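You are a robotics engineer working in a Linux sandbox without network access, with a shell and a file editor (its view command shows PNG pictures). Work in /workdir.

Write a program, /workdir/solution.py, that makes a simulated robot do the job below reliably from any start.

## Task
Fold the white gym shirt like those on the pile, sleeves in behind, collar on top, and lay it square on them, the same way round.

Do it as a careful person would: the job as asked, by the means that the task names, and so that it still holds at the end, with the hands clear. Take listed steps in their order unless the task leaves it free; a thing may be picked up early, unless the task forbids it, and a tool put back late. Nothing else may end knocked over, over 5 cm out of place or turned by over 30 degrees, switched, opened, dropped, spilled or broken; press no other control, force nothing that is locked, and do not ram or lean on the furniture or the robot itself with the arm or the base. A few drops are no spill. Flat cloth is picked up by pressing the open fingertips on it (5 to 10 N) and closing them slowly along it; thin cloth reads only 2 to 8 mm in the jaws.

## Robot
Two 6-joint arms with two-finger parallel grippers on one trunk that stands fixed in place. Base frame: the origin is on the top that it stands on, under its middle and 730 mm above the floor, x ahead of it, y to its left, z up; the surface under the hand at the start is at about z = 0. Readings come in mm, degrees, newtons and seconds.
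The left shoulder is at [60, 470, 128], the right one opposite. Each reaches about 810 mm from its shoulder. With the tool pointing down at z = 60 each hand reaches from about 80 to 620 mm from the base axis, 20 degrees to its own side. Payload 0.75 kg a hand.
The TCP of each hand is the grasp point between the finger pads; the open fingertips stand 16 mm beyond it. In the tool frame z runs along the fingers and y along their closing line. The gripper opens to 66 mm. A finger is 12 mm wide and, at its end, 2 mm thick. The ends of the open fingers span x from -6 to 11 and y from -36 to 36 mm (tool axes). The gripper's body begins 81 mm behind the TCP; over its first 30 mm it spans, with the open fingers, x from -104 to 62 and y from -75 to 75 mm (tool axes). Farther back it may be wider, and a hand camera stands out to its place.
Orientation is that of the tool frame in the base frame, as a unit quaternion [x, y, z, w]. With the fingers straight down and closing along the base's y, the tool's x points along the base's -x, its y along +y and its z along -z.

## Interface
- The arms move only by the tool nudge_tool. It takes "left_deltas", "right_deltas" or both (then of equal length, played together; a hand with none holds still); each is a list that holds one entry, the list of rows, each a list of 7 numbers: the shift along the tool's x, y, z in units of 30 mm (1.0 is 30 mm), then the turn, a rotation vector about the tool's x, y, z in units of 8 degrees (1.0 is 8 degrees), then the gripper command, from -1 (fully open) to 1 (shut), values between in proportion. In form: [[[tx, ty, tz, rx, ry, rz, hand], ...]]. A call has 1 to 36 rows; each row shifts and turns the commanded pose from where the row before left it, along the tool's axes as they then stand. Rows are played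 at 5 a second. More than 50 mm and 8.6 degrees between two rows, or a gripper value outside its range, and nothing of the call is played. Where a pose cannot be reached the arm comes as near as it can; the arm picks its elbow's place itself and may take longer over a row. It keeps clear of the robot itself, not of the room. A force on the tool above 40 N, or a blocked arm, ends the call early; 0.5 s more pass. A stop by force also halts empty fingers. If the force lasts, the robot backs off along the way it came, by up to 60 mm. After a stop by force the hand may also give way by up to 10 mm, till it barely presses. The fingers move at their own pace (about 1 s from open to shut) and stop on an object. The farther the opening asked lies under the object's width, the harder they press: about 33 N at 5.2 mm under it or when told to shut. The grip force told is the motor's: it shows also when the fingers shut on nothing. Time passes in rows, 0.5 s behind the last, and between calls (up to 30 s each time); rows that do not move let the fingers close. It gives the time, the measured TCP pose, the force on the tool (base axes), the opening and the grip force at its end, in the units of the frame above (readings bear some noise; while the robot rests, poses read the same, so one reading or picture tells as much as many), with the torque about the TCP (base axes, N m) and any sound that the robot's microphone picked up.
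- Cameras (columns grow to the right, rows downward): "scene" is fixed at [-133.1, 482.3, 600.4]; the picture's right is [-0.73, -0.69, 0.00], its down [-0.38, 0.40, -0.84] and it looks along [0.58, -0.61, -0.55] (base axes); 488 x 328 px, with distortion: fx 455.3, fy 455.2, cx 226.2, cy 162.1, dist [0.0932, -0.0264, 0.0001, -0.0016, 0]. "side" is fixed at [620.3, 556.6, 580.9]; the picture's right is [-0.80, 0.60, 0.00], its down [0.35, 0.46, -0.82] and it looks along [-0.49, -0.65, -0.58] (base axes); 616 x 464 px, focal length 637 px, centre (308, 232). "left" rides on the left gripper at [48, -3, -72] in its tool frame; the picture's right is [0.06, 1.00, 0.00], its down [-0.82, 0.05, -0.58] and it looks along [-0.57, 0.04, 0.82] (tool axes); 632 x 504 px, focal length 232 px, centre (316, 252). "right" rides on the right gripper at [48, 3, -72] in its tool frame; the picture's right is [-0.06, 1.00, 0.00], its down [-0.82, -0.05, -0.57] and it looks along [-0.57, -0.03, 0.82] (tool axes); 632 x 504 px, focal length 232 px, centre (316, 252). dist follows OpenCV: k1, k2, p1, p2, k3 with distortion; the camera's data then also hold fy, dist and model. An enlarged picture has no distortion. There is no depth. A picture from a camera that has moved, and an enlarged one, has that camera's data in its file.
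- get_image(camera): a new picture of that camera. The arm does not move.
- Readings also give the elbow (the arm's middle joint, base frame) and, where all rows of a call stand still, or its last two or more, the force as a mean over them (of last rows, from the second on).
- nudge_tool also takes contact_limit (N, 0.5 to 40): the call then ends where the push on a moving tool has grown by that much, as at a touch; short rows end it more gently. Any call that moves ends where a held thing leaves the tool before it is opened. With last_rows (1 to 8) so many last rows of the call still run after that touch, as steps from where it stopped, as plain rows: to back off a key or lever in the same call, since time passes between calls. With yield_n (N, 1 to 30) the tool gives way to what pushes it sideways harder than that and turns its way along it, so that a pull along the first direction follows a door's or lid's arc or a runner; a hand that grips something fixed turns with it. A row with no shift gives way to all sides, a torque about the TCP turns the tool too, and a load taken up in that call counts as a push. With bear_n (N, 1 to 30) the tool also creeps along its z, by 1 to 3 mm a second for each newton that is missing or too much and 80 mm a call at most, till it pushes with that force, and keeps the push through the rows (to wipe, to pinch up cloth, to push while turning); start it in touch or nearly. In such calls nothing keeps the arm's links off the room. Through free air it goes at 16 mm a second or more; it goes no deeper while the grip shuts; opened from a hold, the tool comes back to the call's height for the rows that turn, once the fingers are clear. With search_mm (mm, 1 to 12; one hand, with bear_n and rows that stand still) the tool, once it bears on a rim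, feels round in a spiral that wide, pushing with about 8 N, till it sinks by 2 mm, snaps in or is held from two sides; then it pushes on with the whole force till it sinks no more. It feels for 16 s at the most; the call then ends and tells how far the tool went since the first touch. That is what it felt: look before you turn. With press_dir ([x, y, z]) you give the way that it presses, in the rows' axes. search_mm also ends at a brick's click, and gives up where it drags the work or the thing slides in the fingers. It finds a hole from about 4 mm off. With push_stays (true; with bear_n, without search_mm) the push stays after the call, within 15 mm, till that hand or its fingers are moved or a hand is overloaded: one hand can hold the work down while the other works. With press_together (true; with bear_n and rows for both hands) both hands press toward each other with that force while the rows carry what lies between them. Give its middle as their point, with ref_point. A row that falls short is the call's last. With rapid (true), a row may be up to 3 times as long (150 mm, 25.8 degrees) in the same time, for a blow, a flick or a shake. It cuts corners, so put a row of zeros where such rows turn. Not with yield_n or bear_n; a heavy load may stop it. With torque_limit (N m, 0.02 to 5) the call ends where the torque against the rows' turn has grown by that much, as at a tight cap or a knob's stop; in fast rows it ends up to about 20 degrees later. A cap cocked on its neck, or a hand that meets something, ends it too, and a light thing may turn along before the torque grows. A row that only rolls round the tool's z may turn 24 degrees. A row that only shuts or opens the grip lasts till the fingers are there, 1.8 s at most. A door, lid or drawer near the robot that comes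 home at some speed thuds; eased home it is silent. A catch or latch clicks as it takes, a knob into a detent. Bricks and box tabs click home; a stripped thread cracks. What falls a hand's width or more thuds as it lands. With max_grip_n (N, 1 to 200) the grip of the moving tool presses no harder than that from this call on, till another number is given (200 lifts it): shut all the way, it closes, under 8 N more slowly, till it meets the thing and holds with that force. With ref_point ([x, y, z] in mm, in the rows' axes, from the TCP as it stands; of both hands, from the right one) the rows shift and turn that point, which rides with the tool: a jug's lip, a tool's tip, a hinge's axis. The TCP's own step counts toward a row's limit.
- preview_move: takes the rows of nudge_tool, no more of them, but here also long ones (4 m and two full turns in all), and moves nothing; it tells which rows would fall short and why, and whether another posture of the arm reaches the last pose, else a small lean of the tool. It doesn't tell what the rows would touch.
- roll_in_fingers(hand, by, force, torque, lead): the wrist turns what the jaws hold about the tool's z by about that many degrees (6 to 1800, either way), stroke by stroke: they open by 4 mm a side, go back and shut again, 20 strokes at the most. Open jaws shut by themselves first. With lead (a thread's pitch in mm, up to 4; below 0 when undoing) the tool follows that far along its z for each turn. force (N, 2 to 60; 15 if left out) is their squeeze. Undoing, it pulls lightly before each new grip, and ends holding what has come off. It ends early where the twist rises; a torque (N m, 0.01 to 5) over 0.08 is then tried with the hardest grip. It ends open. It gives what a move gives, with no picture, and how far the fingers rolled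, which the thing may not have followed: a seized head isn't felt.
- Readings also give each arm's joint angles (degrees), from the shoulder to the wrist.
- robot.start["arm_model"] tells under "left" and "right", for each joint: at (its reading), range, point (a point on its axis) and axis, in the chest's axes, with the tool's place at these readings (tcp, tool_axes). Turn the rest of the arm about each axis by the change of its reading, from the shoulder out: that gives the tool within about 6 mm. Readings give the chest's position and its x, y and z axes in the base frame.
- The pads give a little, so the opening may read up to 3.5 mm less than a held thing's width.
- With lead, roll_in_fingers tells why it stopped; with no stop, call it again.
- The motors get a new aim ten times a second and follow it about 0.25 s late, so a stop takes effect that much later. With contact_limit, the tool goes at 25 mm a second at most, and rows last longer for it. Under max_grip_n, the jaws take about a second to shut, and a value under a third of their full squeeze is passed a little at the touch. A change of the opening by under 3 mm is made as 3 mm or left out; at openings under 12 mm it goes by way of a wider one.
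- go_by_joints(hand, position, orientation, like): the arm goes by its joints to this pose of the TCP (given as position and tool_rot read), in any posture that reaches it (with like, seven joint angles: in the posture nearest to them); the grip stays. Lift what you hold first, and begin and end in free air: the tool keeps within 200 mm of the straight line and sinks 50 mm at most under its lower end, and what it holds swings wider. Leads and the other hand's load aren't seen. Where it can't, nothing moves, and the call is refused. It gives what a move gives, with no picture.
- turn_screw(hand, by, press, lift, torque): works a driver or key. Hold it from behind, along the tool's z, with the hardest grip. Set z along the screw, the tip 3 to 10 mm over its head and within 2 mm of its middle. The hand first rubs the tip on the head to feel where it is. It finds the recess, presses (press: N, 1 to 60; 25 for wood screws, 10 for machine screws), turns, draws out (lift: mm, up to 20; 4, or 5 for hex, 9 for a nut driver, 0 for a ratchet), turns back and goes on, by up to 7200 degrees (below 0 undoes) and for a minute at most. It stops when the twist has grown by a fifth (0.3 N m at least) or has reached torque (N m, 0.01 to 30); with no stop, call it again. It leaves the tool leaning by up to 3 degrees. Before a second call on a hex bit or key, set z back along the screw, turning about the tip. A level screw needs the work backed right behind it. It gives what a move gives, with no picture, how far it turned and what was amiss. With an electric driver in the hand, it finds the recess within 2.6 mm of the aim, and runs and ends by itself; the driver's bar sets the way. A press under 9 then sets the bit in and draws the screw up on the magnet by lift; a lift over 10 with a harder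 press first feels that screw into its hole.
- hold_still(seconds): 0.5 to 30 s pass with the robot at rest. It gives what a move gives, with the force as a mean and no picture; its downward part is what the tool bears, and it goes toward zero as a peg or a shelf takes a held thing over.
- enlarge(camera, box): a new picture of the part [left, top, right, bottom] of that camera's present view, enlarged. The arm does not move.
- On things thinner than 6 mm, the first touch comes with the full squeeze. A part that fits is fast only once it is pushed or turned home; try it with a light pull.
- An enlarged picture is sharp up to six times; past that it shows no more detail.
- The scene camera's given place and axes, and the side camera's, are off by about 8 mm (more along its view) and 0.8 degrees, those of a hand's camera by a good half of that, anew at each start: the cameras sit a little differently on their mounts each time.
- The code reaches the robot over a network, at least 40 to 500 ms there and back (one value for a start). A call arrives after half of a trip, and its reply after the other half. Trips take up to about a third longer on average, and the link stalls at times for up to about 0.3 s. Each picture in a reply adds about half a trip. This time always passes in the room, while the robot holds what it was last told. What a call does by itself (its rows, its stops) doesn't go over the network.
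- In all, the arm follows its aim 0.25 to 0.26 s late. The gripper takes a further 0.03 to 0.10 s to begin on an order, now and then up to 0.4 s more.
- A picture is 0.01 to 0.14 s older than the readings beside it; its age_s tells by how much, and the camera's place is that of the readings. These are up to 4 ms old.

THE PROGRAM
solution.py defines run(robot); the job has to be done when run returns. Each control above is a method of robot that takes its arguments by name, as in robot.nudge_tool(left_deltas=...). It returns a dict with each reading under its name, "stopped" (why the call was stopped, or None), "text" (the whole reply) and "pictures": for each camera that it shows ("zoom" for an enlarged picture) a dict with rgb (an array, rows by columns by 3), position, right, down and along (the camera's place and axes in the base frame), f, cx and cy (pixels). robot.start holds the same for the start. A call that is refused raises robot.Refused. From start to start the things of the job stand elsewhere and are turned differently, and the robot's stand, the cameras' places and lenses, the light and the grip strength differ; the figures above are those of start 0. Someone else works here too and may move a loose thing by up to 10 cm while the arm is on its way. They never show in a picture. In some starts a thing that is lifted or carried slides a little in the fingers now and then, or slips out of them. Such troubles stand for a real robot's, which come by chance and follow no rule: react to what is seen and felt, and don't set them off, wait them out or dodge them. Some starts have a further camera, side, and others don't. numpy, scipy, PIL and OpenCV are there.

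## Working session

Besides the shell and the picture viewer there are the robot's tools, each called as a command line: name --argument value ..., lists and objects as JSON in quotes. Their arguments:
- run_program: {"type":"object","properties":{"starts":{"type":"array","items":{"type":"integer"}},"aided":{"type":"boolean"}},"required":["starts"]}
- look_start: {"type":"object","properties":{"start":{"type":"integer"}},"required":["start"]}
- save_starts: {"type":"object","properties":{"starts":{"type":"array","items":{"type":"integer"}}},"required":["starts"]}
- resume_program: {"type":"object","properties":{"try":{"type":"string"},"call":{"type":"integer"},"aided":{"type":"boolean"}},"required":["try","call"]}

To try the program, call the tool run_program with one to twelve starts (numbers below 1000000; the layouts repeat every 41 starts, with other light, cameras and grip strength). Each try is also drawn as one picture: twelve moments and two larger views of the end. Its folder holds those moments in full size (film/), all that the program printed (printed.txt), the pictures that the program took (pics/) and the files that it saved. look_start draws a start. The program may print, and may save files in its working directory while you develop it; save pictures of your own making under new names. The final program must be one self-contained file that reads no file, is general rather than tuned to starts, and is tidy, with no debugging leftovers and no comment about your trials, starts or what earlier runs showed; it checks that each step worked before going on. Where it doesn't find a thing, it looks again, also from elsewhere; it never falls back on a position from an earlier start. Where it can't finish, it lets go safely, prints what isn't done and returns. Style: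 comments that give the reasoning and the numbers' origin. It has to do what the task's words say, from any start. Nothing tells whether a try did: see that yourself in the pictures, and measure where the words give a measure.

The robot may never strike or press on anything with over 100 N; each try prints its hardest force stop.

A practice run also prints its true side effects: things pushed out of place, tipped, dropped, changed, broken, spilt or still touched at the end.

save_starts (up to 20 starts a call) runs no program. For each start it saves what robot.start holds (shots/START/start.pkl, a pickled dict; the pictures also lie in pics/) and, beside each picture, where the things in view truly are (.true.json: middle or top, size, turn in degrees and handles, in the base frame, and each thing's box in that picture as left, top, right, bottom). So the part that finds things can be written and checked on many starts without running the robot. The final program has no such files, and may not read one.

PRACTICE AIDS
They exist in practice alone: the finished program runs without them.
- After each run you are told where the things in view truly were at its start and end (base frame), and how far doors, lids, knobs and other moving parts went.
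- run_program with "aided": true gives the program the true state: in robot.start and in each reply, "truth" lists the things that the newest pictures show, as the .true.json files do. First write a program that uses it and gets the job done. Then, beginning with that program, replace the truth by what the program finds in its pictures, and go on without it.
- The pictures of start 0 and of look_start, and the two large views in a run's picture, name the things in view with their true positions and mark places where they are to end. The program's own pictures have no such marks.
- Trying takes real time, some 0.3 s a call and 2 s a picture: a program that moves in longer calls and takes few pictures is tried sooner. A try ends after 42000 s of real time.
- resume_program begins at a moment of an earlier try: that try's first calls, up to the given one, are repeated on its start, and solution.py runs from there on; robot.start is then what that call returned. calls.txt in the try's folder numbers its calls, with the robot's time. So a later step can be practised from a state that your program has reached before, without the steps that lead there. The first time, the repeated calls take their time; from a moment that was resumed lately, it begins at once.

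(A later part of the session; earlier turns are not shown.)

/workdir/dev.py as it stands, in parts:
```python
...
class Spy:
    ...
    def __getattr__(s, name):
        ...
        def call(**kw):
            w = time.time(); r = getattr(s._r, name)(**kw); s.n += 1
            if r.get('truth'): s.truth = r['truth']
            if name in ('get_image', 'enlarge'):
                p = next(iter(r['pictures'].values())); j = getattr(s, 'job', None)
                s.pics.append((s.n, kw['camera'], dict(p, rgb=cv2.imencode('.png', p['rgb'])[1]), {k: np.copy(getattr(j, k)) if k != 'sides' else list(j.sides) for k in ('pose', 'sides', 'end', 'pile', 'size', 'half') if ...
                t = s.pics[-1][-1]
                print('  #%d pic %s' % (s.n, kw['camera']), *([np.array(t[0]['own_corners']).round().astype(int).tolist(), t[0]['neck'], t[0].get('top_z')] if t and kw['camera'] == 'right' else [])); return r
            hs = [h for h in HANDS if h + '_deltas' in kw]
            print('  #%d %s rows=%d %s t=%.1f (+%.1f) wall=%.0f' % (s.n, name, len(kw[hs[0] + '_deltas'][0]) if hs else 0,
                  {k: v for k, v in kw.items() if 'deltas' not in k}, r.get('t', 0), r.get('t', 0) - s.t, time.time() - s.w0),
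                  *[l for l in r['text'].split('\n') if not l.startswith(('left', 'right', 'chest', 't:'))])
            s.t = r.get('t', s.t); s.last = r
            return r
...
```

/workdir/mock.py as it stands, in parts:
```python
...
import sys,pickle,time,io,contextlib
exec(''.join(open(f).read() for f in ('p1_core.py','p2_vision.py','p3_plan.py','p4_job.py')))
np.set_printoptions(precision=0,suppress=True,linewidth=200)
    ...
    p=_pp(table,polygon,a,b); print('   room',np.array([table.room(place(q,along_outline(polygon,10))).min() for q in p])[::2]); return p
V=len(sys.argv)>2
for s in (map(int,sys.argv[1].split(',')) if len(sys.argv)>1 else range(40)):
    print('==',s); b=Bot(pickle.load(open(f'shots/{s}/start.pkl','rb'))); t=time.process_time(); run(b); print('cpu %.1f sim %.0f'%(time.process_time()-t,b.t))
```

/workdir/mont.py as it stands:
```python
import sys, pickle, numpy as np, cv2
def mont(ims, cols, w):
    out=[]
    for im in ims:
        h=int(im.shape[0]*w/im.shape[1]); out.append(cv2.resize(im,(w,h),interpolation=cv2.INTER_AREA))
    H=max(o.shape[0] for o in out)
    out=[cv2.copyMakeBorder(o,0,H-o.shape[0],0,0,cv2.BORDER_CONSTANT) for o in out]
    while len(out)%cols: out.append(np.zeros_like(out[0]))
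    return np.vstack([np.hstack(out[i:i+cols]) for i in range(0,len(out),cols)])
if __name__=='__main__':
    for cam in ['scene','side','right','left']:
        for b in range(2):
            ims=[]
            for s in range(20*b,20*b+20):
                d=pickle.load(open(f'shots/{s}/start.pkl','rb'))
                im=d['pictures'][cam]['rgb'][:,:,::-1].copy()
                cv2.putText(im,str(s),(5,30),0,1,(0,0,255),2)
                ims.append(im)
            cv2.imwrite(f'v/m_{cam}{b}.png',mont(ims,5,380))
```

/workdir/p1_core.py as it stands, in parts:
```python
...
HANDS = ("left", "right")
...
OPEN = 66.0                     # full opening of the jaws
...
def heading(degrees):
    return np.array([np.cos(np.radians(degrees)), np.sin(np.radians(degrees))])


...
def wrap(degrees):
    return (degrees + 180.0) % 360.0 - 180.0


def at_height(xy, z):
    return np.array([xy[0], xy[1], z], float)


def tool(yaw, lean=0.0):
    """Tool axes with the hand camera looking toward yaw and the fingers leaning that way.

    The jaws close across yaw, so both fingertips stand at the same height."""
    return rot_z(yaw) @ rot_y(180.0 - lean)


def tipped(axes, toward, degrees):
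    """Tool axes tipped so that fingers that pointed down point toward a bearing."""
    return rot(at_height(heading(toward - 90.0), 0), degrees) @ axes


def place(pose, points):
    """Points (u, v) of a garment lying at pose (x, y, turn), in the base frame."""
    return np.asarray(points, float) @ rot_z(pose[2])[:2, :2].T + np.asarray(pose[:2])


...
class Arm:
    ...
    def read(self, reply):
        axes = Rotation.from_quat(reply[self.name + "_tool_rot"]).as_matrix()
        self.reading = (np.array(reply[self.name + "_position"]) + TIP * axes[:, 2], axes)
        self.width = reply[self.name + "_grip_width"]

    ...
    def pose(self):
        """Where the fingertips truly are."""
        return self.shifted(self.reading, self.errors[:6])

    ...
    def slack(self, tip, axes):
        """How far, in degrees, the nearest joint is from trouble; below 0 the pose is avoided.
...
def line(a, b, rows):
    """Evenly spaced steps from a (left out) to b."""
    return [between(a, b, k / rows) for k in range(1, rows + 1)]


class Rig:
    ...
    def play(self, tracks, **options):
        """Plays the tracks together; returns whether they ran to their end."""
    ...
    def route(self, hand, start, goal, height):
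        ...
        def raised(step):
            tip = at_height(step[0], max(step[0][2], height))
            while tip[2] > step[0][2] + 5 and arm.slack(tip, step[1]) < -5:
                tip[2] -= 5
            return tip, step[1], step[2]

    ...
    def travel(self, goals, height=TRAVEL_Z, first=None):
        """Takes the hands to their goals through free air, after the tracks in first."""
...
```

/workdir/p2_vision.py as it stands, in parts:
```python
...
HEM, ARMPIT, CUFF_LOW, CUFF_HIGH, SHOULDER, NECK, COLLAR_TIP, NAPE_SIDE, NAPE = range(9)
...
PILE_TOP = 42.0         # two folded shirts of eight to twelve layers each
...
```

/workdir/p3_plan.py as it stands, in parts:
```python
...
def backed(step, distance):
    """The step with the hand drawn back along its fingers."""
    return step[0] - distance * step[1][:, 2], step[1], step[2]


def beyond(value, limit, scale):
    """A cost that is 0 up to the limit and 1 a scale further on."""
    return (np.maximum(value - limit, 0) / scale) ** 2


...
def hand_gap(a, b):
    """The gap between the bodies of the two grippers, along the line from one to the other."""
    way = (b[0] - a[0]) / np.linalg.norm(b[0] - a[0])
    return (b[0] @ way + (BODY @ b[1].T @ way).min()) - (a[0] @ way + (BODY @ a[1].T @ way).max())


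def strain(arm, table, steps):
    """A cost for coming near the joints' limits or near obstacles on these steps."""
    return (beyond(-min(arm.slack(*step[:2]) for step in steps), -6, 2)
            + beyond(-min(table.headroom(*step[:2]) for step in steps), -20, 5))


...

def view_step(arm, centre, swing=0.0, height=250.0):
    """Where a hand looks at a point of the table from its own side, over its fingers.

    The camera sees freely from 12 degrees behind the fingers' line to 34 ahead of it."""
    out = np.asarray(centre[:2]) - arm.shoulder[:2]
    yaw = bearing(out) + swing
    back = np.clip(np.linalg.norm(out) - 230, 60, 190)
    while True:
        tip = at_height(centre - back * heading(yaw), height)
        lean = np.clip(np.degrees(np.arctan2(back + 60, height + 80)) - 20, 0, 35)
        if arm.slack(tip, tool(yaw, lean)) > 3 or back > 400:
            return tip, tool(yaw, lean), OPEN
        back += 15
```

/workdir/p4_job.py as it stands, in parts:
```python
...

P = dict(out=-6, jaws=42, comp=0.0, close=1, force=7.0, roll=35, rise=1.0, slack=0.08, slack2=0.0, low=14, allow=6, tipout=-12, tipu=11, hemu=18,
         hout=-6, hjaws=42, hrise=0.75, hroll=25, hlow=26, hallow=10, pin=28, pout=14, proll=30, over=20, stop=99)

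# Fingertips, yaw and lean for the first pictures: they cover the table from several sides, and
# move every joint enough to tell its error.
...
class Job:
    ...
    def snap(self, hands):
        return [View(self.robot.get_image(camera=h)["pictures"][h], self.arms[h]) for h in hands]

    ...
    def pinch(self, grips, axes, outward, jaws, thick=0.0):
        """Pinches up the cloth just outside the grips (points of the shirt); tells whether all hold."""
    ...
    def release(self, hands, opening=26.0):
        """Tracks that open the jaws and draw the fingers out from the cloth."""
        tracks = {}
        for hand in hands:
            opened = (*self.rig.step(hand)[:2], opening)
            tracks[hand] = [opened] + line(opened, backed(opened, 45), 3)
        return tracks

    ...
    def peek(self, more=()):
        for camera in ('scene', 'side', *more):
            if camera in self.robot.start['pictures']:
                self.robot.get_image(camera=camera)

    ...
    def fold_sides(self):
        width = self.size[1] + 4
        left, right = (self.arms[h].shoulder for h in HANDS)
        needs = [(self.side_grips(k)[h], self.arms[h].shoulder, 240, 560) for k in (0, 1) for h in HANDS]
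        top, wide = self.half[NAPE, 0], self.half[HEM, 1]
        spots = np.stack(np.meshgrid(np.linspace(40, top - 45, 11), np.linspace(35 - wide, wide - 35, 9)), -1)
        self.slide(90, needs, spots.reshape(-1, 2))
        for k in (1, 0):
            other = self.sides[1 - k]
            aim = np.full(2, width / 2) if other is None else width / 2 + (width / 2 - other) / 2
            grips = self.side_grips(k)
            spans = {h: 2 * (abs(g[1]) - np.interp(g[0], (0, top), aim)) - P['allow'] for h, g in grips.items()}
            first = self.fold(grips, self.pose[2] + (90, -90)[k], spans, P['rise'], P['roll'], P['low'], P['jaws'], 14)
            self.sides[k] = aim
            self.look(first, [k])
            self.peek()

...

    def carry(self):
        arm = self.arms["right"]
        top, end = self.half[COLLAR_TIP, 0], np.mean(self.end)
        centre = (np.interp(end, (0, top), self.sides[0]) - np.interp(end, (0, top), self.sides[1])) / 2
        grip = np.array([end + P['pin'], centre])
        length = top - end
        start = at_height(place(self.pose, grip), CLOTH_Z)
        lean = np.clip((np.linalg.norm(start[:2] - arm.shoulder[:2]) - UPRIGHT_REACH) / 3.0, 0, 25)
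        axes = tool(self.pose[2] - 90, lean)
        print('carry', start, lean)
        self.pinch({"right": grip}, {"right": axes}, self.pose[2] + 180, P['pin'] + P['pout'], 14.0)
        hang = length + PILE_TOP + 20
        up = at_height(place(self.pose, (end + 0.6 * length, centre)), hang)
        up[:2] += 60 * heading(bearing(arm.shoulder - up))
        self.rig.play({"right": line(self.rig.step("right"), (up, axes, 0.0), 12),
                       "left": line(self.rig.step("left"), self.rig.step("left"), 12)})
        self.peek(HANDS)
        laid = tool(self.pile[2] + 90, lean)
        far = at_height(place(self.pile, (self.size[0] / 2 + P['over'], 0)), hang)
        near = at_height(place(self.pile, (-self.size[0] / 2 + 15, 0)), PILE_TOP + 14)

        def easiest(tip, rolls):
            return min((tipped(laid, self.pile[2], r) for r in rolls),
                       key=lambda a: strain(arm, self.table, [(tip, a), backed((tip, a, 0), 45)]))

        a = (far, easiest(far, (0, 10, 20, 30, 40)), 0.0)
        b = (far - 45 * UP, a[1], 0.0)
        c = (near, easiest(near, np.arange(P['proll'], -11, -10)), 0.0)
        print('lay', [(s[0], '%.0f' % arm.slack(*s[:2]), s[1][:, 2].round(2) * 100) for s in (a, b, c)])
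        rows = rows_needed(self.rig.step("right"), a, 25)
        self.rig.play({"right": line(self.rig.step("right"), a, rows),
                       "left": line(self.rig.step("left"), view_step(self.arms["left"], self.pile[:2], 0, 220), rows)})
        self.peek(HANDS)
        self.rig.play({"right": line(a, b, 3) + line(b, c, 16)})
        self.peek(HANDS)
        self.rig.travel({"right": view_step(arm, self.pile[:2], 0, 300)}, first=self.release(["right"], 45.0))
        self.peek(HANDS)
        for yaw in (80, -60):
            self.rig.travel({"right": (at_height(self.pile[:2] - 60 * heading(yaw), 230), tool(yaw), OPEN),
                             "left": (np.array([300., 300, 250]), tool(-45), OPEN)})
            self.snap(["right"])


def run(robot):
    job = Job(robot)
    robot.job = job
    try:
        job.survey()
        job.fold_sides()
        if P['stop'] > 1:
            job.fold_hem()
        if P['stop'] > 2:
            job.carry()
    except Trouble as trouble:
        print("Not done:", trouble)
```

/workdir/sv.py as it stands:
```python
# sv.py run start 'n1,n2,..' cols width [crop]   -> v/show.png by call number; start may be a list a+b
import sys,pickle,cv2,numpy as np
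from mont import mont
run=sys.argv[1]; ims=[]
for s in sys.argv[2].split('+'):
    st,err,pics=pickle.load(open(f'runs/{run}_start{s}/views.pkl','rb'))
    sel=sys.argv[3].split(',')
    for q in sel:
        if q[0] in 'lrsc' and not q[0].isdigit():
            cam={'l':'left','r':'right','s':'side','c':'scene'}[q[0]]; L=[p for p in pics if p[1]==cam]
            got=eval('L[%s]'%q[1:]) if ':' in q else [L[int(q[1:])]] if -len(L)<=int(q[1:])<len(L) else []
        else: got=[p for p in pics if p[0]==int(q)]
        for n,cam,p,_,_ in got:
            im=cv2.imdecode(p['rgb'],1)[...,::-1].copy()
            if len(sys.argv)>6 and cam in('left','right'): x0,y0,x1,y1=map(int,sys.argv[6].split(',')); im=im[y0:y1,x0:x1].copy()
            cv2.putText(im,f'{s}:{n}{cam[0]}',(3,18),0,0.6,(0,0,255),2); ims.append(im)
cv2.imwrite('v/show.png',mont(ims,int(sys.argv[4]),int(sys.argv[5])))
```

View /workdir/v/show.png

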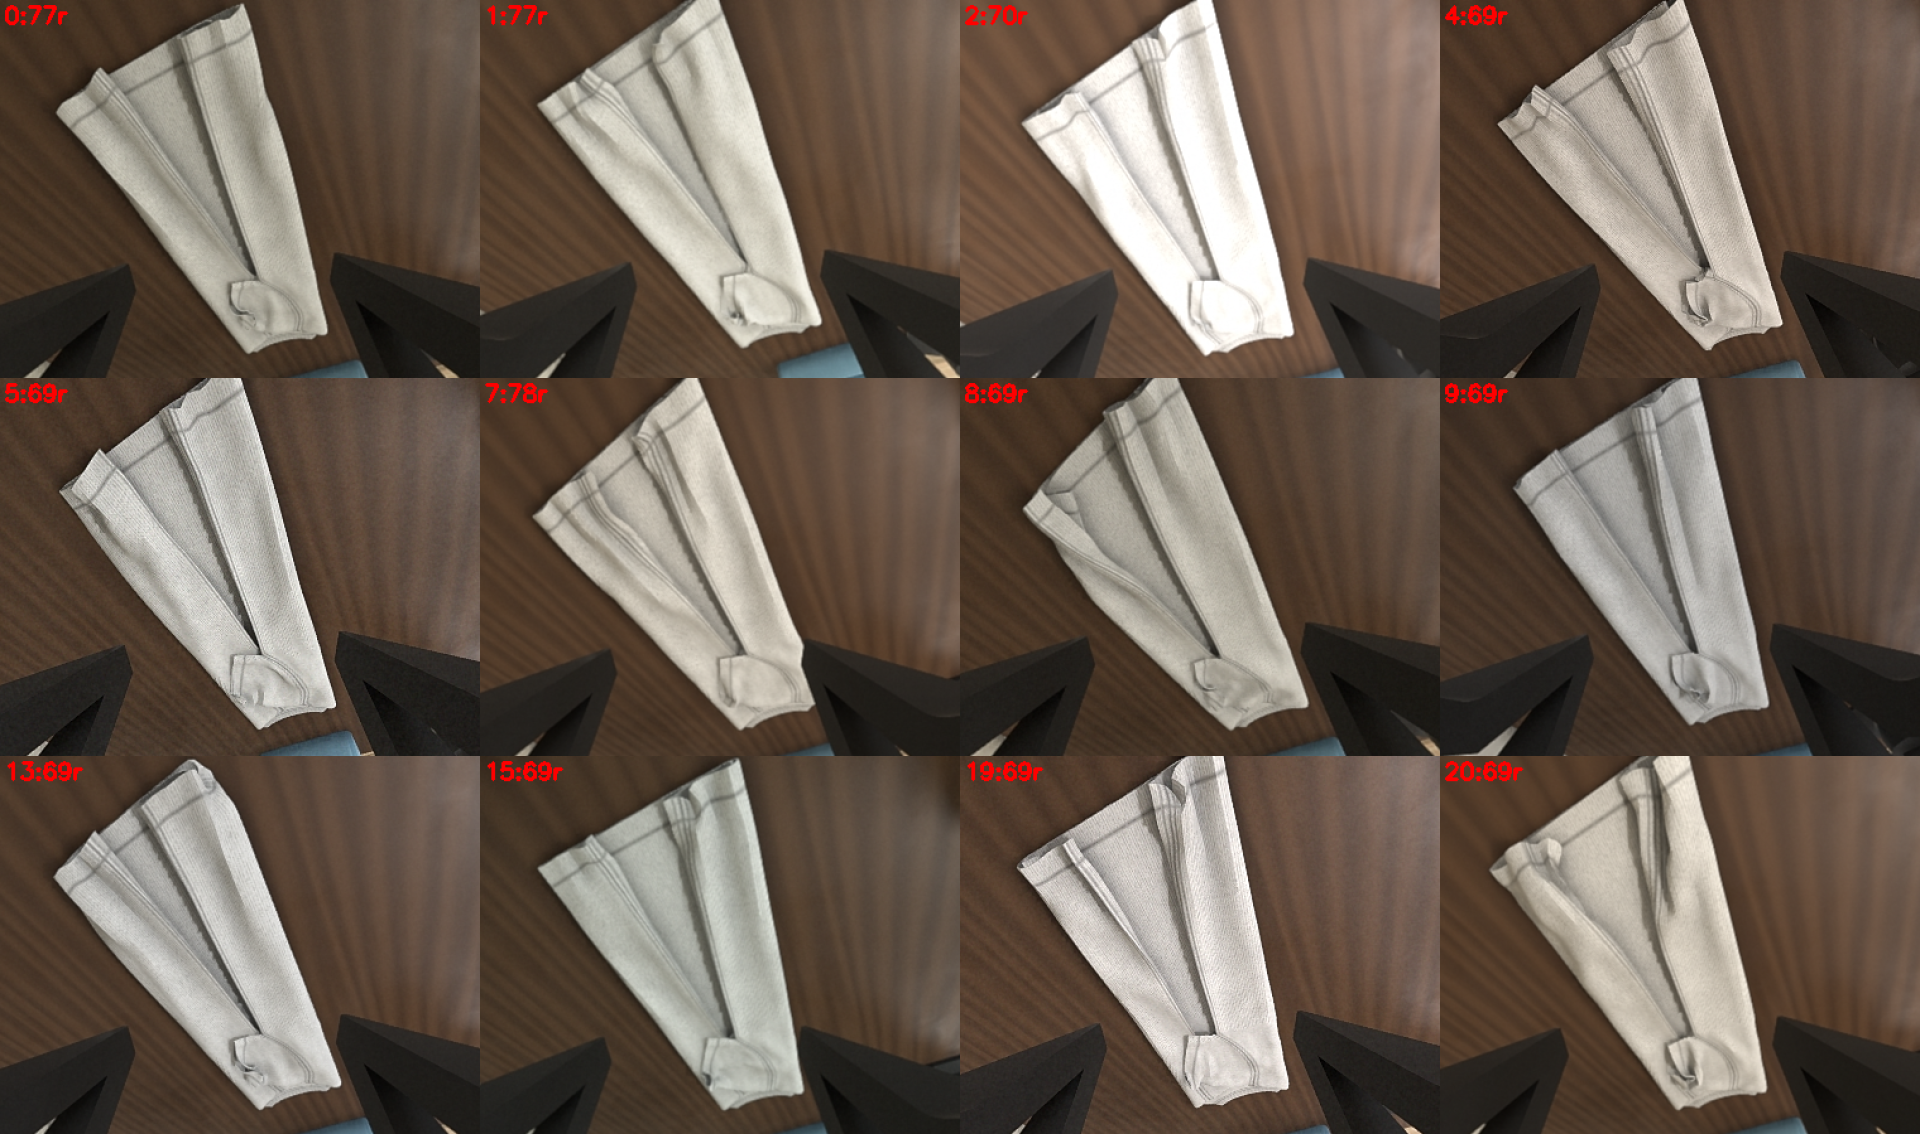

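```bash
cd /workdir && python3 sv.py 011 0+1+2+4+5+7+8+9+13+15+19+20 'l-1' 4 480 130,0,510,300; cut -c1-200 runs/011_start9/log.txt | sed -n '30,110p'
```

```text
  #18 pic right [[141, 7, 2], [202, 334, 2], [558, 355, 3], [465, -141, 3]] [598.0, 91.0, 2.0] 9.0
survey [172.5 168.6 -10.7] [ 369.7 -295.5   -5.5] [220.5 177.3] [[ -0.  262.6 247.4 341.3 399.7 437.9 451.4 438.3 434.7]
 [166.2 166.7 203.6 263.4 163.5  67.9  53.5  29.3   0. ]]
slide [172.5 168.6 -10.7] -> [ 348. -112.   90.] {'left': array([354.7,  98.4]), 'right': array([ 40. , -98.4])} 26
  #19 nudge_tool rows=13 {} t=27.6 (+5.7) wall=85
      l tip [542.  193.   41.7] err [ 2.6 -6.7  4.6] rot [-0.3 -0.2  0.4] F [ 2.  -2.1  2.2] w 20.3
      r tip [195.1  66.   50.9] err [ 1.5  1.6 14. ] rot [ 1.1 -1.   0.2] F [0.2 2.4 3.1] w 19.7
  #20 nudge_tool rows=3 {} t=28.9 (+1.3) wall=89
      l tip [539.6 198.9  14.4] err [ 0.2 -0.8  2.4] rot [-0.3 -0.  -0.2] F [ 1.7 -1.3  1.7] w 20.3
      r tip [192.6  65.4  11.6] err [-1.   0.9 -0.4] rot [-0.  -0.1 -0.3] F [0.4 0.3 2.9] w 19.7
  #21 nudge_tool rows=5 {'bear_n': 3.0} t=30.6 (+1.7) wall=127
      l tip [539.8 199.    1.9] err [  0.2   0.  -12.5] rot [0. 0. 0.] F [ 2.2 -1.5  3.8] w 20.3
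      r tip [192.6  66.2   2.1] err [ 0.1  0.8 -9.5] rot [0.2 0.  0.1] F [0.5 2.5 8.7] w 19.7
  #22 nudge_tool rows=25 {'bear_n': 3.0} t=36.3 (+5.7) wall=411
      l tip [254.3 244.5   1.4] err [ 4.7  1.7 -0.5] rot [ 0.  -0.4  0.1] F [ 4.2 -2.1  8. ] w 20.3
      r tip [442.6 -72.2   1.8] err [-3.8 -0.2 -0.3] rot [ 0.1  0.3 -0.3] F [-8.1 -6.5  5.4] w 19.7
  #23 nudge_tool rows=14 {} t=39.9 (+3.6) wall=449
      l tip [224.4 261.6 241.9] err [-4.1  0.  -8. ] rot [0.8 0.8 0.6] F [ 0.6 -0.8 -3.1] w 65.7
      r tip [270.1 -55.9 233.3] err [  6.2   0.9 -16.7] rot [-2.   0.8  0.3] F [3.  6.6 3.7] w 65.9
  #24 pic left
  #25 pic right [[485, -118, 2], [154, -90, 2], [104, 262, 2], [600, 212, 3]] [355.0, 318.0, 2.0] 12.0
measure [ 348. -112.   90.    0.    0.    0.    0.    0.    0.] -> [ 318.6 -114.3   84.3    0.     0.     0.     0.     0.     0. ] borne 0.96
fold left [559.8 193.5   2. ] [329.4 216.5  14. ] yaw -90 lean 0 roll 35 slack 14 head 50 gap 103
fold right [ 438.  -108.2    2. ] [ 389.  -103.3   14. ] yaw 90 lean 0 roll 35 slack 27 head 50 gap 103
  #26 nudge_tool rows=12 {} t=43.9 (+4.0) wall=463
      l tip [548.3 166.2 131.4] err [-28.4 -27.1  65.4] rot [-2.1 -2.5  5.3] F [-3.7  2.7 -0.8] w 41.7
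      r tip [ 457.1 -106.4  107. ] err [-1.9  3.8 40. ] rot [ 1.8 -0.5 -0.2] F [0.  1.2 2.5] w 41.9
  #27 pic left
  #28 pic right [[485, -118, 2], [154, -90, 2], [104, 262, 2], [600, 212, 3]] [355.0, 318.0, 2.0] 12.0
   hover left [-3.1  4.2] 0.88 goal [580.7 191.4   2. ]
   hover right [ 1.1 11. ] 0.50 goal [ 458.9 -110.2    2. ]
  #29 nudge_tool rows=3 {} t=46.0 (+2.1) wall=472
      l tip [577.9 192.5  11.6] err [-2.8  1.2 -0.4] rot [ 0.   0.6 -0.1] F [-10.    5.7   0. ] w 41.7
      r tip [ 459.1 -110.4   13.1] err [ 0.2 -0.1  1.1] rot [ 0.2 -0.1  0.2] F [1.9 1.3 2.4] w 41.9
  #30 nudge_tool rows=5 {'bear_n': 7.0} t=47.6 (+1.6) wall=519
      l tip [581.4 191.1   1.2] err [  3.5  -1.5 -10.4] rot [-0.2 -0.8 -0.1] F [ 6.9 -5.1 13. ] w 41.7
      r tip [ 460.3 -109.7    1.6] err [  1.2   0.6 -11.4] rot [ 0.1 -0.3 -0. ] F [ 2.3  2.  14. ] w 42.2
  #31 pic left
  #32 pic right [[486, -117, 1], [154, -90, 2], [104, 262, 2], [600, 212, 1]] [355.0, 318.0, 2.0] 12.0
  #33 nudge_tool rows=6 {'bear_n': 7.0} t=50.2 (+2.6) wall=629
      l tip [563.4 196.    1.2] err [ 2.8  2.8 -0. ] rot [-0.3 -0.3  0.1] F [11.1 -5.5  8.6] w 4.2
      r tip [ 443.  -109.2    1.8] err [ 3.6 -1.6  0.1] rot [-0.3  0.2 -0.1] F [8.1 5.7 8.9] w 4.3
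  #34 pic left
  #35 pic right [[451, -115, 1], [158, -92, 2], [105, 261, 2], [572, 218, 1]] [364.0, 321.0, 2.0] 21.0
PINCH 0 42 {'left': 4.2, 'right': 4.3}
  #36 nudge_tool rows=11 {} t=53.8 (+3.6) wall=780
      l tip [353.  213.4  76.2] err [-1.4 -0.5 -7.5] rot [1.3 1.3 0.2] F [ 3.6 -5.  -1.1] w 4.1
      r tip [ 389.5 -106.3   10.3] err [ -4.8  -2.5 -16.5] rot [-1.7  1.5 -0.2] F [ 4.4  6.4 -1.2] w 4.3
  #37 pic scene
  #38 pic side
  #39 nudge_tool rows=3 {} t=55.6 (+1.8) wall=862
      l tip [332.5 216.5  25.3] err [ 3.  -0.1 11.4] rot [-1.2 -1.3  0.1] F [ 1.  -0.2  3.4] w 4.0
      r tip [ 389.6 -103.1   21.2] err [0.6 0.2 7.2] rot [ 0.5 -0.5 -0.1] F [ 3.1  4.5 -0.4] w 4.2
  #40 pic scene
  #41 pic side
  #42 pic left
  #43 pic right [[400, -107, 17], [158, -92, 2], [105, 261, 2], [340, 237, 24]] [364.0, 321.0, 2.0] 43.0
  #44 nudge_tool rows=13 {} t=66.2 (+10.6) wall=1182
      l tip [170.5 265.3 240.6] err [-1.2 -3.8 -9.2] rot [ 1.4  0.2 -0.5] F [-0.5 -1.6 -1.9] w 66.0
      r tip [195.9 -64.8 241.1] err [ 0.5 -3.3 -8.9] rot [-1.2 -0.6  0.3] F [ 0.5 -1.5 -1.9] w 66.0
  #45 pic left
  #46 pic right [[352, -110, 17], [158, -92, 2], [105, 261, 2], [289, 225, 22]] [364.0, 321.0, 2.0] 26.0
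measure [ 318.6 -114.3   84.3    0.     0.     0.     0.    90.6   90.6] -> [ 322.6 -112.4   84.2    0.     8.1    0.     0.    91.3   87.2] borne 1.00
  #47 pic scene
  #48 pic side
fold left [147.4 237.2   2. ] [375.4 214.2  14. ] yaw 90 lean 0 roll 35 slack 22 head 50 gap 103
fold right [206.8 -82.7   2. ] [256.3 -87.7  14. ] yaw -90 lean 0 roll 35 slack 31 head 50 gap 103
  #49 nudge_tool rows=7 {} t=70.0 (+3.8) wall=1197
      l tip [127.6 238.5  77.2] err [ 1.1 -0.8 10.1] rot [-1.4 -0.4  0.4] F [-0.1 -0.4  2.7] w 42.0
      r tip [185.1 -74.3  85.4] err [-0.8  6.3 18.5] rot [ 2.5 -0.5 -0.1] F [0.2 1.7 4.1] w 42.0
  #50 pic left
  #51 pic right [[352, -110, 17], [158, -92, 2], [105, 261, 2], [289, 225, 22]] [364.0, 321.0, 2.0] 26.0
   hover left [-0.5  0.3] 0.86 goal [126.6 239.3   2. ]
   hover right [0.9 1.1] 0.83 goal [185.9 -80.5   2. ]
  #52 nudge_tool rows=3 {} t=71.9 (+1.9) wall=1205
      l tip [126.9 238.6  12. ] err [ 0.3 -0.7  0. ] rot [-0.1 -0.   0. ] F [ 0.6 -1.2  3.1] w 42.0
      r tip [183.  -79.2  12.5] err [-2.9  1.3  0.5] rot [-0.1  0.1 -0.1] F [1.6 1.7 2.9] w 42.0
  #53 nudge_tool rows=5 {'bear_n': 7.0} t=73.6 (+1.7) wall=1250
      l tip [126.9 237.7   2. ] err [ -0.3  -1.  -10.1] rot [-0.2  0.  -0.1] F [ 0.3  0.8 12.6] w 42.1
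      r tip [183.9 -77.4   1.9] err [  0.9   1.8 -10.6] rot [ 0.5 -0.2 -0.2] F [-0.4 -0.3 13.1] w 41.9
  #54 pic left
```

View /workdir/v/show.png

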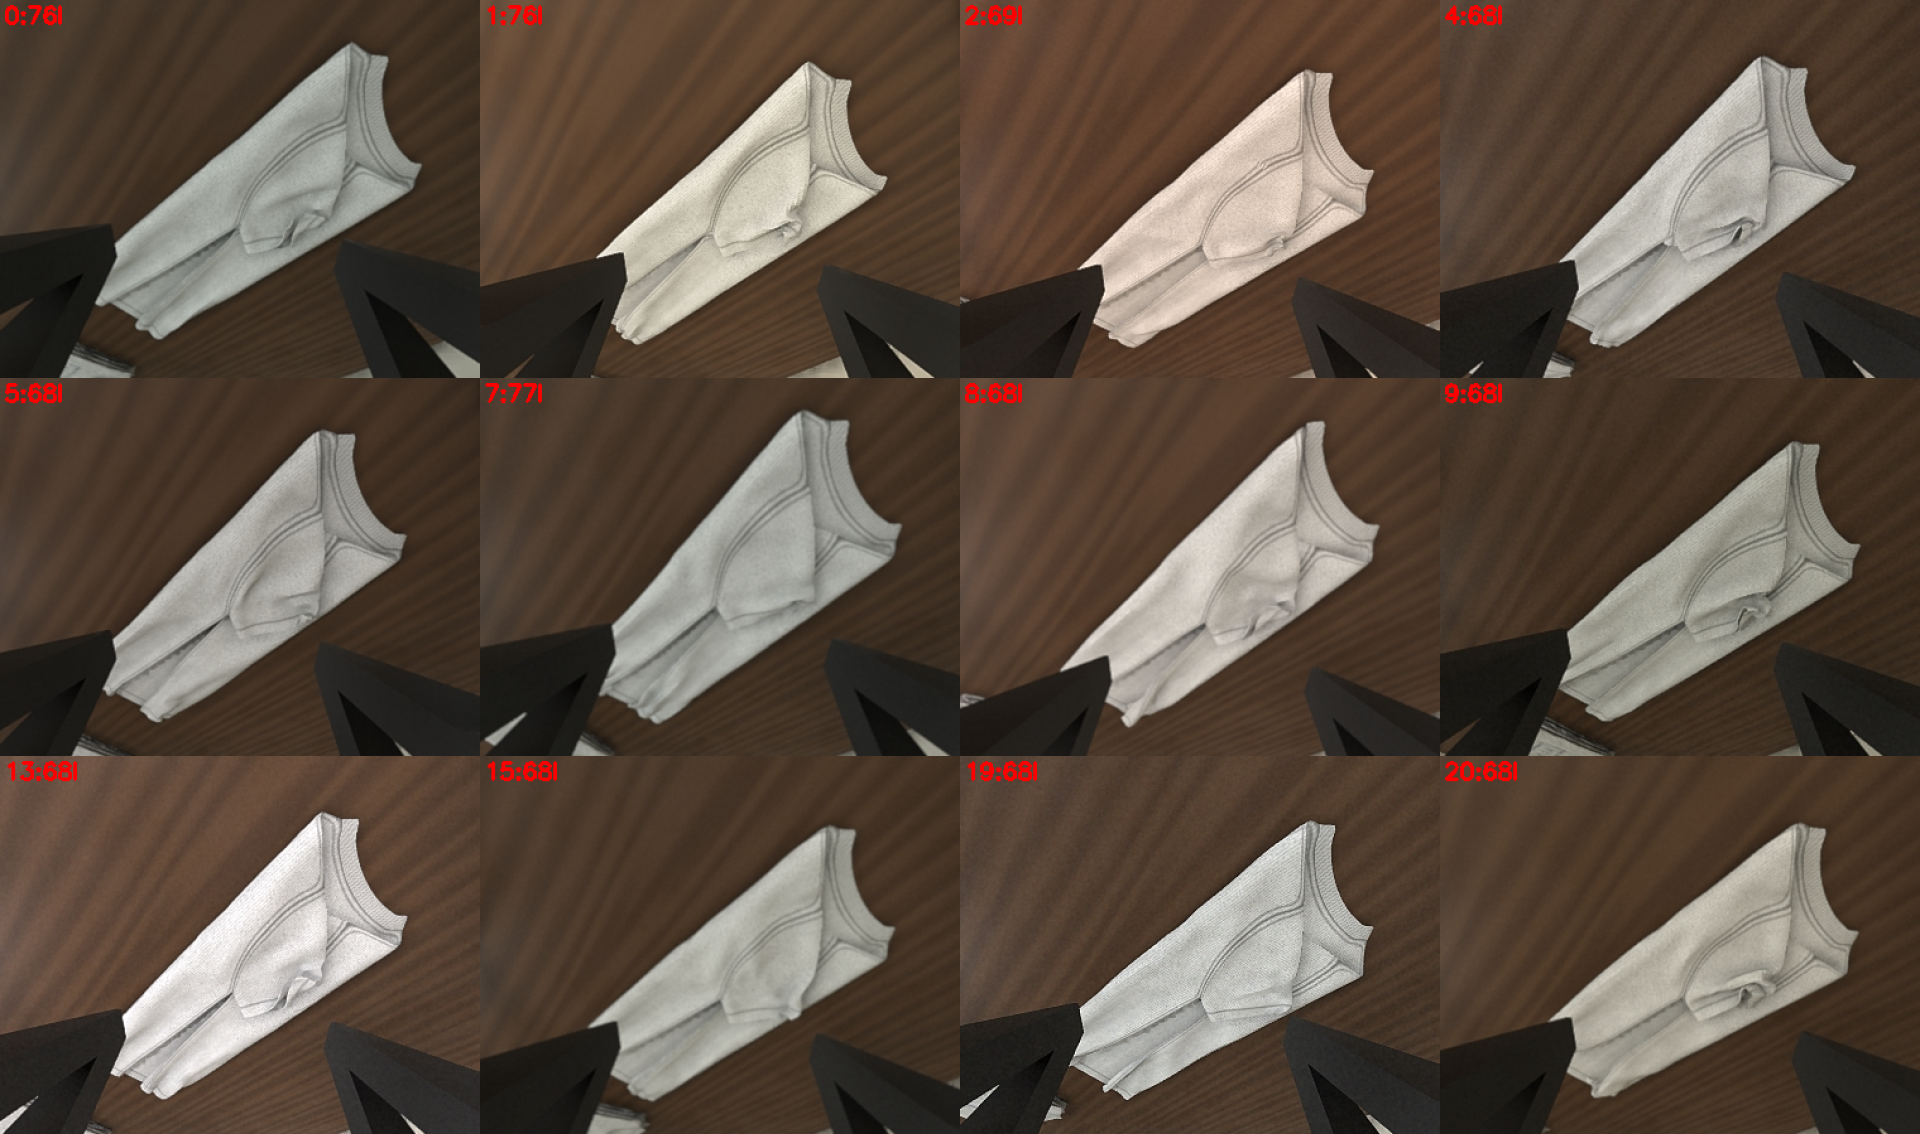

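```bash
cd /workdir
python3 - <<'E'
s=open('dev.py').read()
s=s.replace("if not l.startswith(('left', 'right', 'chest', 't:'))]","if l.split(':')[0] not in r or l.startswith('stopped')]")
open('dev.py','w').write(s)
s=open('p1_core.py').read()
s=s.replace("arm.slack(tip, step[1]) < -5:","arm.slack(tip, step[1]) < 0:")
open('p1_core.py','w').write(s)

s=open('p3_plan.py').read()
s=s.replace('''def view_step(''','''def plan_carry(arms, table, stations):
    """Steps for hands that hold an edge between them, through stations (fingertips, facing, roll).

    The jaws close along facing. Each hand leans in from its own side as little as its reach and
    the other hand allow, and rolls toward facing as nearly as it can by the roll asked for."""
    tracks = {hand: [] for hand in arms}
    for tips, facing, roll in stations:
        options = {}
        for hand, arm in arms.items():
            options[hand] = []
            for lean, more in product(range(-10, 81, 10), range(-40, 21, 10)):
                step = (tips[hand], tipped(tool(facing + (-90 if hand == "left" else 90), lean), facing, roll + more), 0.0)
                cost = strain(arm, table, [step, backed(step, 20)]) + (lean / 40) ** 2 + (more / 20) ** 2
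                options[hand].append((cost, step))
            options[hand] = sorted(options[hand], key=lambda option: option[0])[:20]
        best = min(product(*options.values()), key=lambda pair: sum(cost for cost, _ in pair)
                   + (beyond(-hand_gap(pair[0][1], pair[1][1]), -10, 6) if len(pair) > 1 else 0))
        for hand, (_, step) in zip(arms, best):
            tracks[hand].append(step)
    return tracks


def view_step(''')
open('p3_plan.py','w').write(s)

s=open('p4_job.py').read()
a=s.index('P = dict('); b=s.index('# Fingertips, yaw and lean')
s=s[:a]+'''P = dict(out=8, jaws=42, comp=1.0, close=4, force=7.0, roll=35, rise=0.9, slack=0.08, slack2=0.05, low=14, allow=4, sallow=24, tipout=3, tipu=11, hemu=18,
         hout=8, hjaws=46, hrise=0.75, hroll=25, hlow=26, hallow=10, pin=34, pout=14, proll=30, over=15, stop=99, two=False, push=0, bow=15, layrows=14, hangroll=0, inset=20, endz=14)

'''+s[b:]
s=s.replace("aim)) - P['allow'] for h, g in grips.items()}","aim)) - P['sallow' if h == 'left' else 'allow'] for h, g in grips.items()}")
a=s.index('    def carry(self):'); b=s.index('def run(robot)')
s=s[:a]+'''    def carry(self):
        arm = self.arms["right"]
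        top, end = self.half[COLLAR_TIP, 0], np.mean(self.end)
        a, b = (np.interp(end, (0, top), side) for side in self.sides)
        centre, wide = (a - b) / 2, (a + b) / 2 - P['inset']
        across = {"left": wide, "right": -wide} if P['two'] else {"right": 0.0}
        arms = {h: self.arms[h] for h in across}
        grips = {h: np.array([np.interp(centre - v, (-b, a), self.end[::-1]) + P['pin'], centre - v]) for h, v in across.items()}
        length = top - end - P['pin']
        hang = length + PILE_TOP + 45

        def station(origin, u, z, roll):
            return {h: at_height(place(origin, (u, v)), z) for h, v in across.items()}, origin[2], roll

        here = np.array([*place(self.pose, (top, centre)), wrap(self.pose[2] + 180)])
        there = np.array([*place(self.pile, (self.size[0] / 2, 0)), self.pile[2]])
        low = PILE_TOP + P['endz']
        stations = [station(here, length, 8, 0), station(here, 0.75 * length, 0.55 * length, 0), station(here, 0.45 * length, hang - 30, P['hangroll']),
                    station(there, P['over'], hang, P['hangroll']), station(there, P['over'], length + PILE_TOP, P['hangroll']),
                    station(there, (P['over'] - length) / 2 - P['bow'], (length + PILE_TOP + low) / 2 + P['bow'], (P['proll'] + P['hangroll']) / 2),
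                    station(there, -length, low, P['proll'])]
        steps = plan_carry(arms, self.table, stations)
        for h, t in steps.items():
            print('carry', h, [(s[0].round().tolist(), '%.0f' % arms[h].slack(*s[:2]), (s[1][:, 2] * 100).round().tolist()) for s in t])
        self.pinch(grips, {h: t[0][1] for h, t in steps.items()}, self.pose[2] + 180, P['pin'] + P['pout'], 10.0)

        def go(first, rows, left=None):
            tracks = {h: [] for h in arms}
            for k, count in enumerate(rows, first):
                for h in arms:
                    tracks[h] += line(tracks[h][-1] if tracks[h] else self.rig.step(h), steps[h][k], count)
            if left is not None and not P['two']:
                tracks["left"] = line(self.rig.step("left"), left, sum(rows))
            self.rig.play(tracks)

        go(1, (7, 7), (np.array([330., 260, 200]), tool(-110, 45), OPEN))
        self.peek(HANDS)
        go(3, (14,), (np.array([*(self.pile[:2] + (40, 340)), 170]), tool(-90, 45), OPEN))
        self.peek(HANDS)
        go(4, (3, P['layrows'] // 2))
        self.peek(HANDS)
        go(6, (P['layrows'] // 2,))
        self.peek(HANDS)
        self.rig.travel({"right": view_step(arm, self.pile[:2], 0, 260), "left": (np.array([300., 250, 250]), tool(-45), OPEN)},
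                        first=self.release(arms, 36.0), height=150)
        self.peek(["right"])
        self.rig.travel({"right": (at_height(self.pile[:2] - 40 * heading(self.pile[2] + 90), 200), tool(self.pile[2] + 90), OPEN)})
        self.snap(["right"])
        if P['push']:
            way = self.pile[2] - 90
            a = (at_height(self.pile[:2] - heading(way) * (self.size[1] / 2 + 35), 12), tool(way, 30), OPEN)
            b = (a[0] + at_height(heading(way) * (P['push'] + 30), 0), a[1], OPEN)
            self.rig.travel({"right": backed(a, 50)}, height=150)
            self.rig.play({"right": line(self.rig.step("right"), a, 3)})
            self.snap(["right"])
            self.rig.play({"right": line(a, b, 10)})
            self.snap(["right"])
            self.rig.travel({"right": (at_height(self.pile[:2] - (40 + P['push']) * heading(self.pile[2] + 90), 200), tool(self.pile[2] + 90), OPEN)},
                            first={"right": line(b, backed(b, 50), 2)}, height=150)
            self.snap(["right"])


'''+s[b:]
open('p4_job.py','w').write(s)
s=open('mock.py').read()
s=s.replace("V=len(sys.argv)>2","V=len(sys.argv)>2 and sys.argv[2]=='v'\nns={}; exec(open('variants.py').read(),ns); P0=dict(P)")
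s=s.replace("    print('==',s);","    P.update(P0); P.update(ns.get('ALL',{})); P.update(ns['VAR'].get(s,{})); print('==',s);")
open('mock.py','w').write(s)
E
cat > variants.py <<'E'
VAR={0:{}, 1:dict(pin=50,pout=14), 4:dict(over=60,rise=0.75), 5:dict(proll=60,hangroll=40,hrise=0.6), 7:dict(pin=24,pout=16,bow=35,hjaws=56), 9:dict(layrows=6,bow=0,hrise=0.9), 13:dict(pin=44,pout=20,proll=0,hout=0),
 36:dict(two=True,push=70), 14:dict(two=True,push=70,pin=26,rise=0.75), 12:dict(two=True,push=70,pin=44,hjaws=40), 16:dict(two=True,push=70,over=35,hout=16), 28:dict(two=True,inset=28,bow=30)}
E
python3 mock.py 0,5,36,14,12,16,28 | grep -E "==|!!|carry|Trace|Error|line" | cut -c1-420
```

```text
== 0
   !! call rows 12 slack -3 -3 gap 259 handgap 45 head 164 post 272 t=37
carry right [([358.0, 0.0, 8.0], '19', [0.0, 0.0, -100.0]), ([309.0, 0.0, 108.0], '21', [0.0, 0.0, -100.0]), ([250.0, 0.0, 254.0], '13', [0.0, 17.0, -98.0]), ([449.0, -347.0, 284.0], '15', [0.0, 0.0, -100.0]), ([449.0, -347.0, 239.0], '25', [0.0, 0.0, -100.0]), ([328.0, -340.0, 162.0], '40', [26.0, -1.0, -97.0]), ([238.0, -335.0, 56.0], '7', [50.0, -3.0, -87.0])]
== 5
   !! call rows 12 slack -3 -3 gap 258 handgap 45 head 164 post 272 t=37
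carry right [([358.0, 0.0, 8.0], '19', [0.0, 0.0, -100.0]), ([309.0, 0.0, 108.0], '21', [0.0, 0.0, -100.0]), ([250.0, 0.0, 254.0], '27', [64.0, 0.0, -77.0]), ([456.0, -384.0, 284.0], '43', [64.0, -7.0, -77.0]), ([456.0, -384.0, 239.0], '35', [64.0, -7.0, -77.0]), ([335.0, -371.0, 162.0], '16', [76.0, -8.0, -64.0]), ([245.0, -362.0, 56.0], '10', [47.0, -22.0, -85.0])]
== 36
   !! call rows 12 slack 0 -5 gap 261 handgap 46 head 164 post 270 t=37
carry left [([356.0, 72.0, 8.0], '29', [0.0, -34.0, -94.0]), ([307.0, 72.0, 107.0], '41', [0.0, -34.0, -94.0]), ([248.0, 72.0, 252.0], '44', [0.0, -34.0, -94.0]), ([290.0, -115.0, 282.0], '9', [30.0, -57.0, -77.0]), ([290.0, -115.0, 237.0], '23', [30.0, -57.0, -77.0]), ([184.0, -171.0, 162.0], '8', [17.0, -48.0, -86.0]), ([105.0, -214.0, 56.0], '11', [10.0, -51.0, -85.0])]
carry right [([356.0, -72.0, 8.0], '29', [0.0, 34.0, -94.0]), ([307.0, -72.0, 107.0], '41', [0.0, 34.0, -94.0]), ([248.0, -72.0, 252.0], '44', [0.0, 34.0, -94.0]), ([358.0, -242.0, 282.0], '18', [-0.0, 0.0, -100.0]), ([358.0, -242.0, 237.0], '28', [-0.0, 0.0, -100.0]), ([252.0, -299.0, 162.0], '31', [14.0, 27.0, -95.0]), ([172.0, -341.0, 56.0], '6', [7.0, 23.0, -97.0])]
   !! call rows 7 slack 9 6 gap 214 handgap 17 head 49 post 85 t=117
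   !! call rows 19 slack 10 6 gap 214 handgap 17 head -272 post 76 t=121
   !! call rows 28 slack 99 17 gap 332 handgap 179 head -466 post 94 t=130
   !! call rows 3 slack 99 20 gap 357 handgap 224 head -472 post 98 t=132
   !! call rows 10 slack 99 20 gap 379 handgap 251 head -423 post 117 t=135
== 14
   !! call rows 12 slack 0 -6 gap 262 handgap 47 head 164 post 270 t=38
carry left [([363.0, 73.0, 8.0], '30', [0.0, -34.0, -94.0]), ([312.0, 73.0, 112.0], '42', [0.0, -34.0, -94.0]), ([251.0, 73.0, 261.0], '43', [0.0, -34.0, -94.0]), ([330.0, -125.0, 291.0], '17', [30.0, -70.0, -64.0]), ([330.0, -125.0, 246.0], '8', [26.0, -59.0, -77.0]), ([216.0, -175.0, 166.0], '18', [44.0, -51.0, -74.0]), ([129.0, -213.0, 56.0], '16', [38.0, -54.0, -75.0])]
carry right [([363.0, -73.0, 8.0], '30', [0.0, 34.0, -94.0]), ([312.0, -73.0, 112.0], '42', [0.0, 34.0, -94.0]), ([251.0, -73.0, 261.0], '43', [0.0, 34.0, -94.0]), ([388.0, -259.0, 291.0], '15', [-0.0, 0.0, -100.0]), ([388.0, -259.0, 246.0], '25', [-0.0, 0.0, -100.0]), ([273.0, -308.0, 166.0], '35', [24.0, 10.0, -97.0]), ([187.0, -346.0, 56.0], '9', [16.0, 7.0, -98.0])]
   !! call rows 7 slack 16 9 gap 211 handgap 24 head 59 post 54 t=118
   !! call rows 19 slack 16 9 gap 211 handgap 24 head -395 post 35 t=122
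== 12
   !! call rows 12 slack -3 2 gap 263 handgap 49 head 164 post 272 t=35
   !! call rows 3 slack 4 -2 gap 248 handgap 45 head 71 post 438 t=83
   !! call rows 5 slack 4 -2 gap 248 handgap 45 head 71 post 438 t=85
   !! call rows 6 slack 4 -2 gap 222 handgap 19 head 59 post 427 t=87
carry left [([347.0, 73.0, 8.0], '28', [0.0, -34.0, -94.0]), ([301.0, 73.0, 102.0], '39', [0.0, -34.0, -94.0]), ([245.0, 73.0, 243.0], '46', [0.0, -34.0, -94.0]), ([380.0, -142.0, 273.0], '16', [13.0, -86.0, -50.0]), ([380.0, -142.0, 228.0], '8', [12.0, -76.0, -64.0]), ([266.0, -160.0, 157.0], '8', [30.0, -46.0, -84.0]), ([181.0, -173.0, 56.0], '23', [22.0, -47.0, -85.0])]
carry right [([347.0, -73.0, 8.0], '28', [0.0, 34.0, -94.0]), ([301.0, -73.0, 102.0], '39', [0.0, 34.0, -94.0]), ([245.0, -73.0, 243.0], '46', [0.0, 34.0, -94.0]), ([402.0, -286.0, 273.0], '19', [-0.0, 0.0, -100.0]), ([402.0, -286.0, 228.0], '29', [-0.0, 0.0, -100.0]), ([288.0, -304.0, 157.0], '33', [23.0, 21.0, -95.0]), ([204.0, -317.0, 56.0], '5', [31.0, 22.0, -93.0])]
== 16
   !! call rows 12 slack -3 -3 gap 259 handgap 45 head 164 post 272 t=37
carry left [([358.0, 72.0, 8.0], '29', [0.0, -34.0, -94.0]), ([309.0, 72.0, 108.0], '41', [0.0, -34.0, -94.0]), ([250.0, 72.0, 254.0], '44', [0.0, -34.0, -94.0]), ([405.0, -157.0, 284.0], '17', [21.0, -92.0, -34.0]), ([405.0, -157.0, 239.0], '13', [19.0, -84.0, -50.0]), ([277.0, -187.0, 162.0], '11', [34.0, -58.0, -74.0]), ([179.0, -209.0, 56.0], '19', [27.0, -60.0, -75.0])]
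carry right [([358.0, -72.0, 8.0], '29', [0.0, 34.0, -94.0]), ([309.0, -72.0, 108.0], '41', [0.0, 34.0, -94.0]), ([250.0, -72.0, 254.0], '44', [0.0, 34.0, -94.0]), ([437.0, -297.0, 284.0], '15', [-0.0, 0.0, -100.0]), ([437.0, -297.0, 239.0], '24', [-0.0, 0.0, -100.0]), ([309.0, -327.0, 162.0], '38', [25.0, 6.0, -97.0]), ([211.0, -350.0, 56.0], '5', [33.0, 8.0, -94.0])]
   !! call rows 18 slack 19 5 gap 210 handgap 23 head -383 post 102 t=121
== 28
   !! call rows 12 slack -3 2 gap 263 handgap 49 head 164 post 272 t=36
carry left [([358.0, 64.0, 8.0], '30', [0.0, -34.0, -94.0]), ([309.0, 64.0, 108.0], '41', [0.0, -34.0, -94.0]), ([250.0, 64.0, 254.0], '44', [0.0, -34.0, -94.0]), ([319.0, -158.0, 284.0], '6', [28.0, -72.0, -63.0]), ([319.0, -158.0, 239.0], '17', [17.0, -75.0, -64.0]), ([186.0, -189.0, 178.0], '17', [21.0, -61.0, -76.0]), ([112.0, -206.0, 56.0], '7', [26.0, -45.0, -85.0])]
carry right [([358.0, -64.0, 8.0], '22', [0.0, 50.0, -87.0]), ([309.0, -64.0, 108.0], '31', [0.0, 50.0, -87.0]), ([250.0, -64.0, 254.0], '52', [0.0, 50.0, -87.0]), ([348.0, -283.0, 284.0], '19', [-0.0, 0.0, -100.0]), ([348.0, -283.0, 239.0], '28', [-0.0, 0.0, -100.0]), ([215.0, -314.0, 178.0], '29', [21.0, 23.0, -95.0]), ([141.0, -331.0, 56.0], '4', [-8.0, 33.0, -94.0])]
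   !! call rows 7 slack 7 4 gap 211 handgap 22 head 46 post 66 t=116
   !! call rows 19 slack 4 4 gap 213 handgap 22 head -364 post 49 t=121
```

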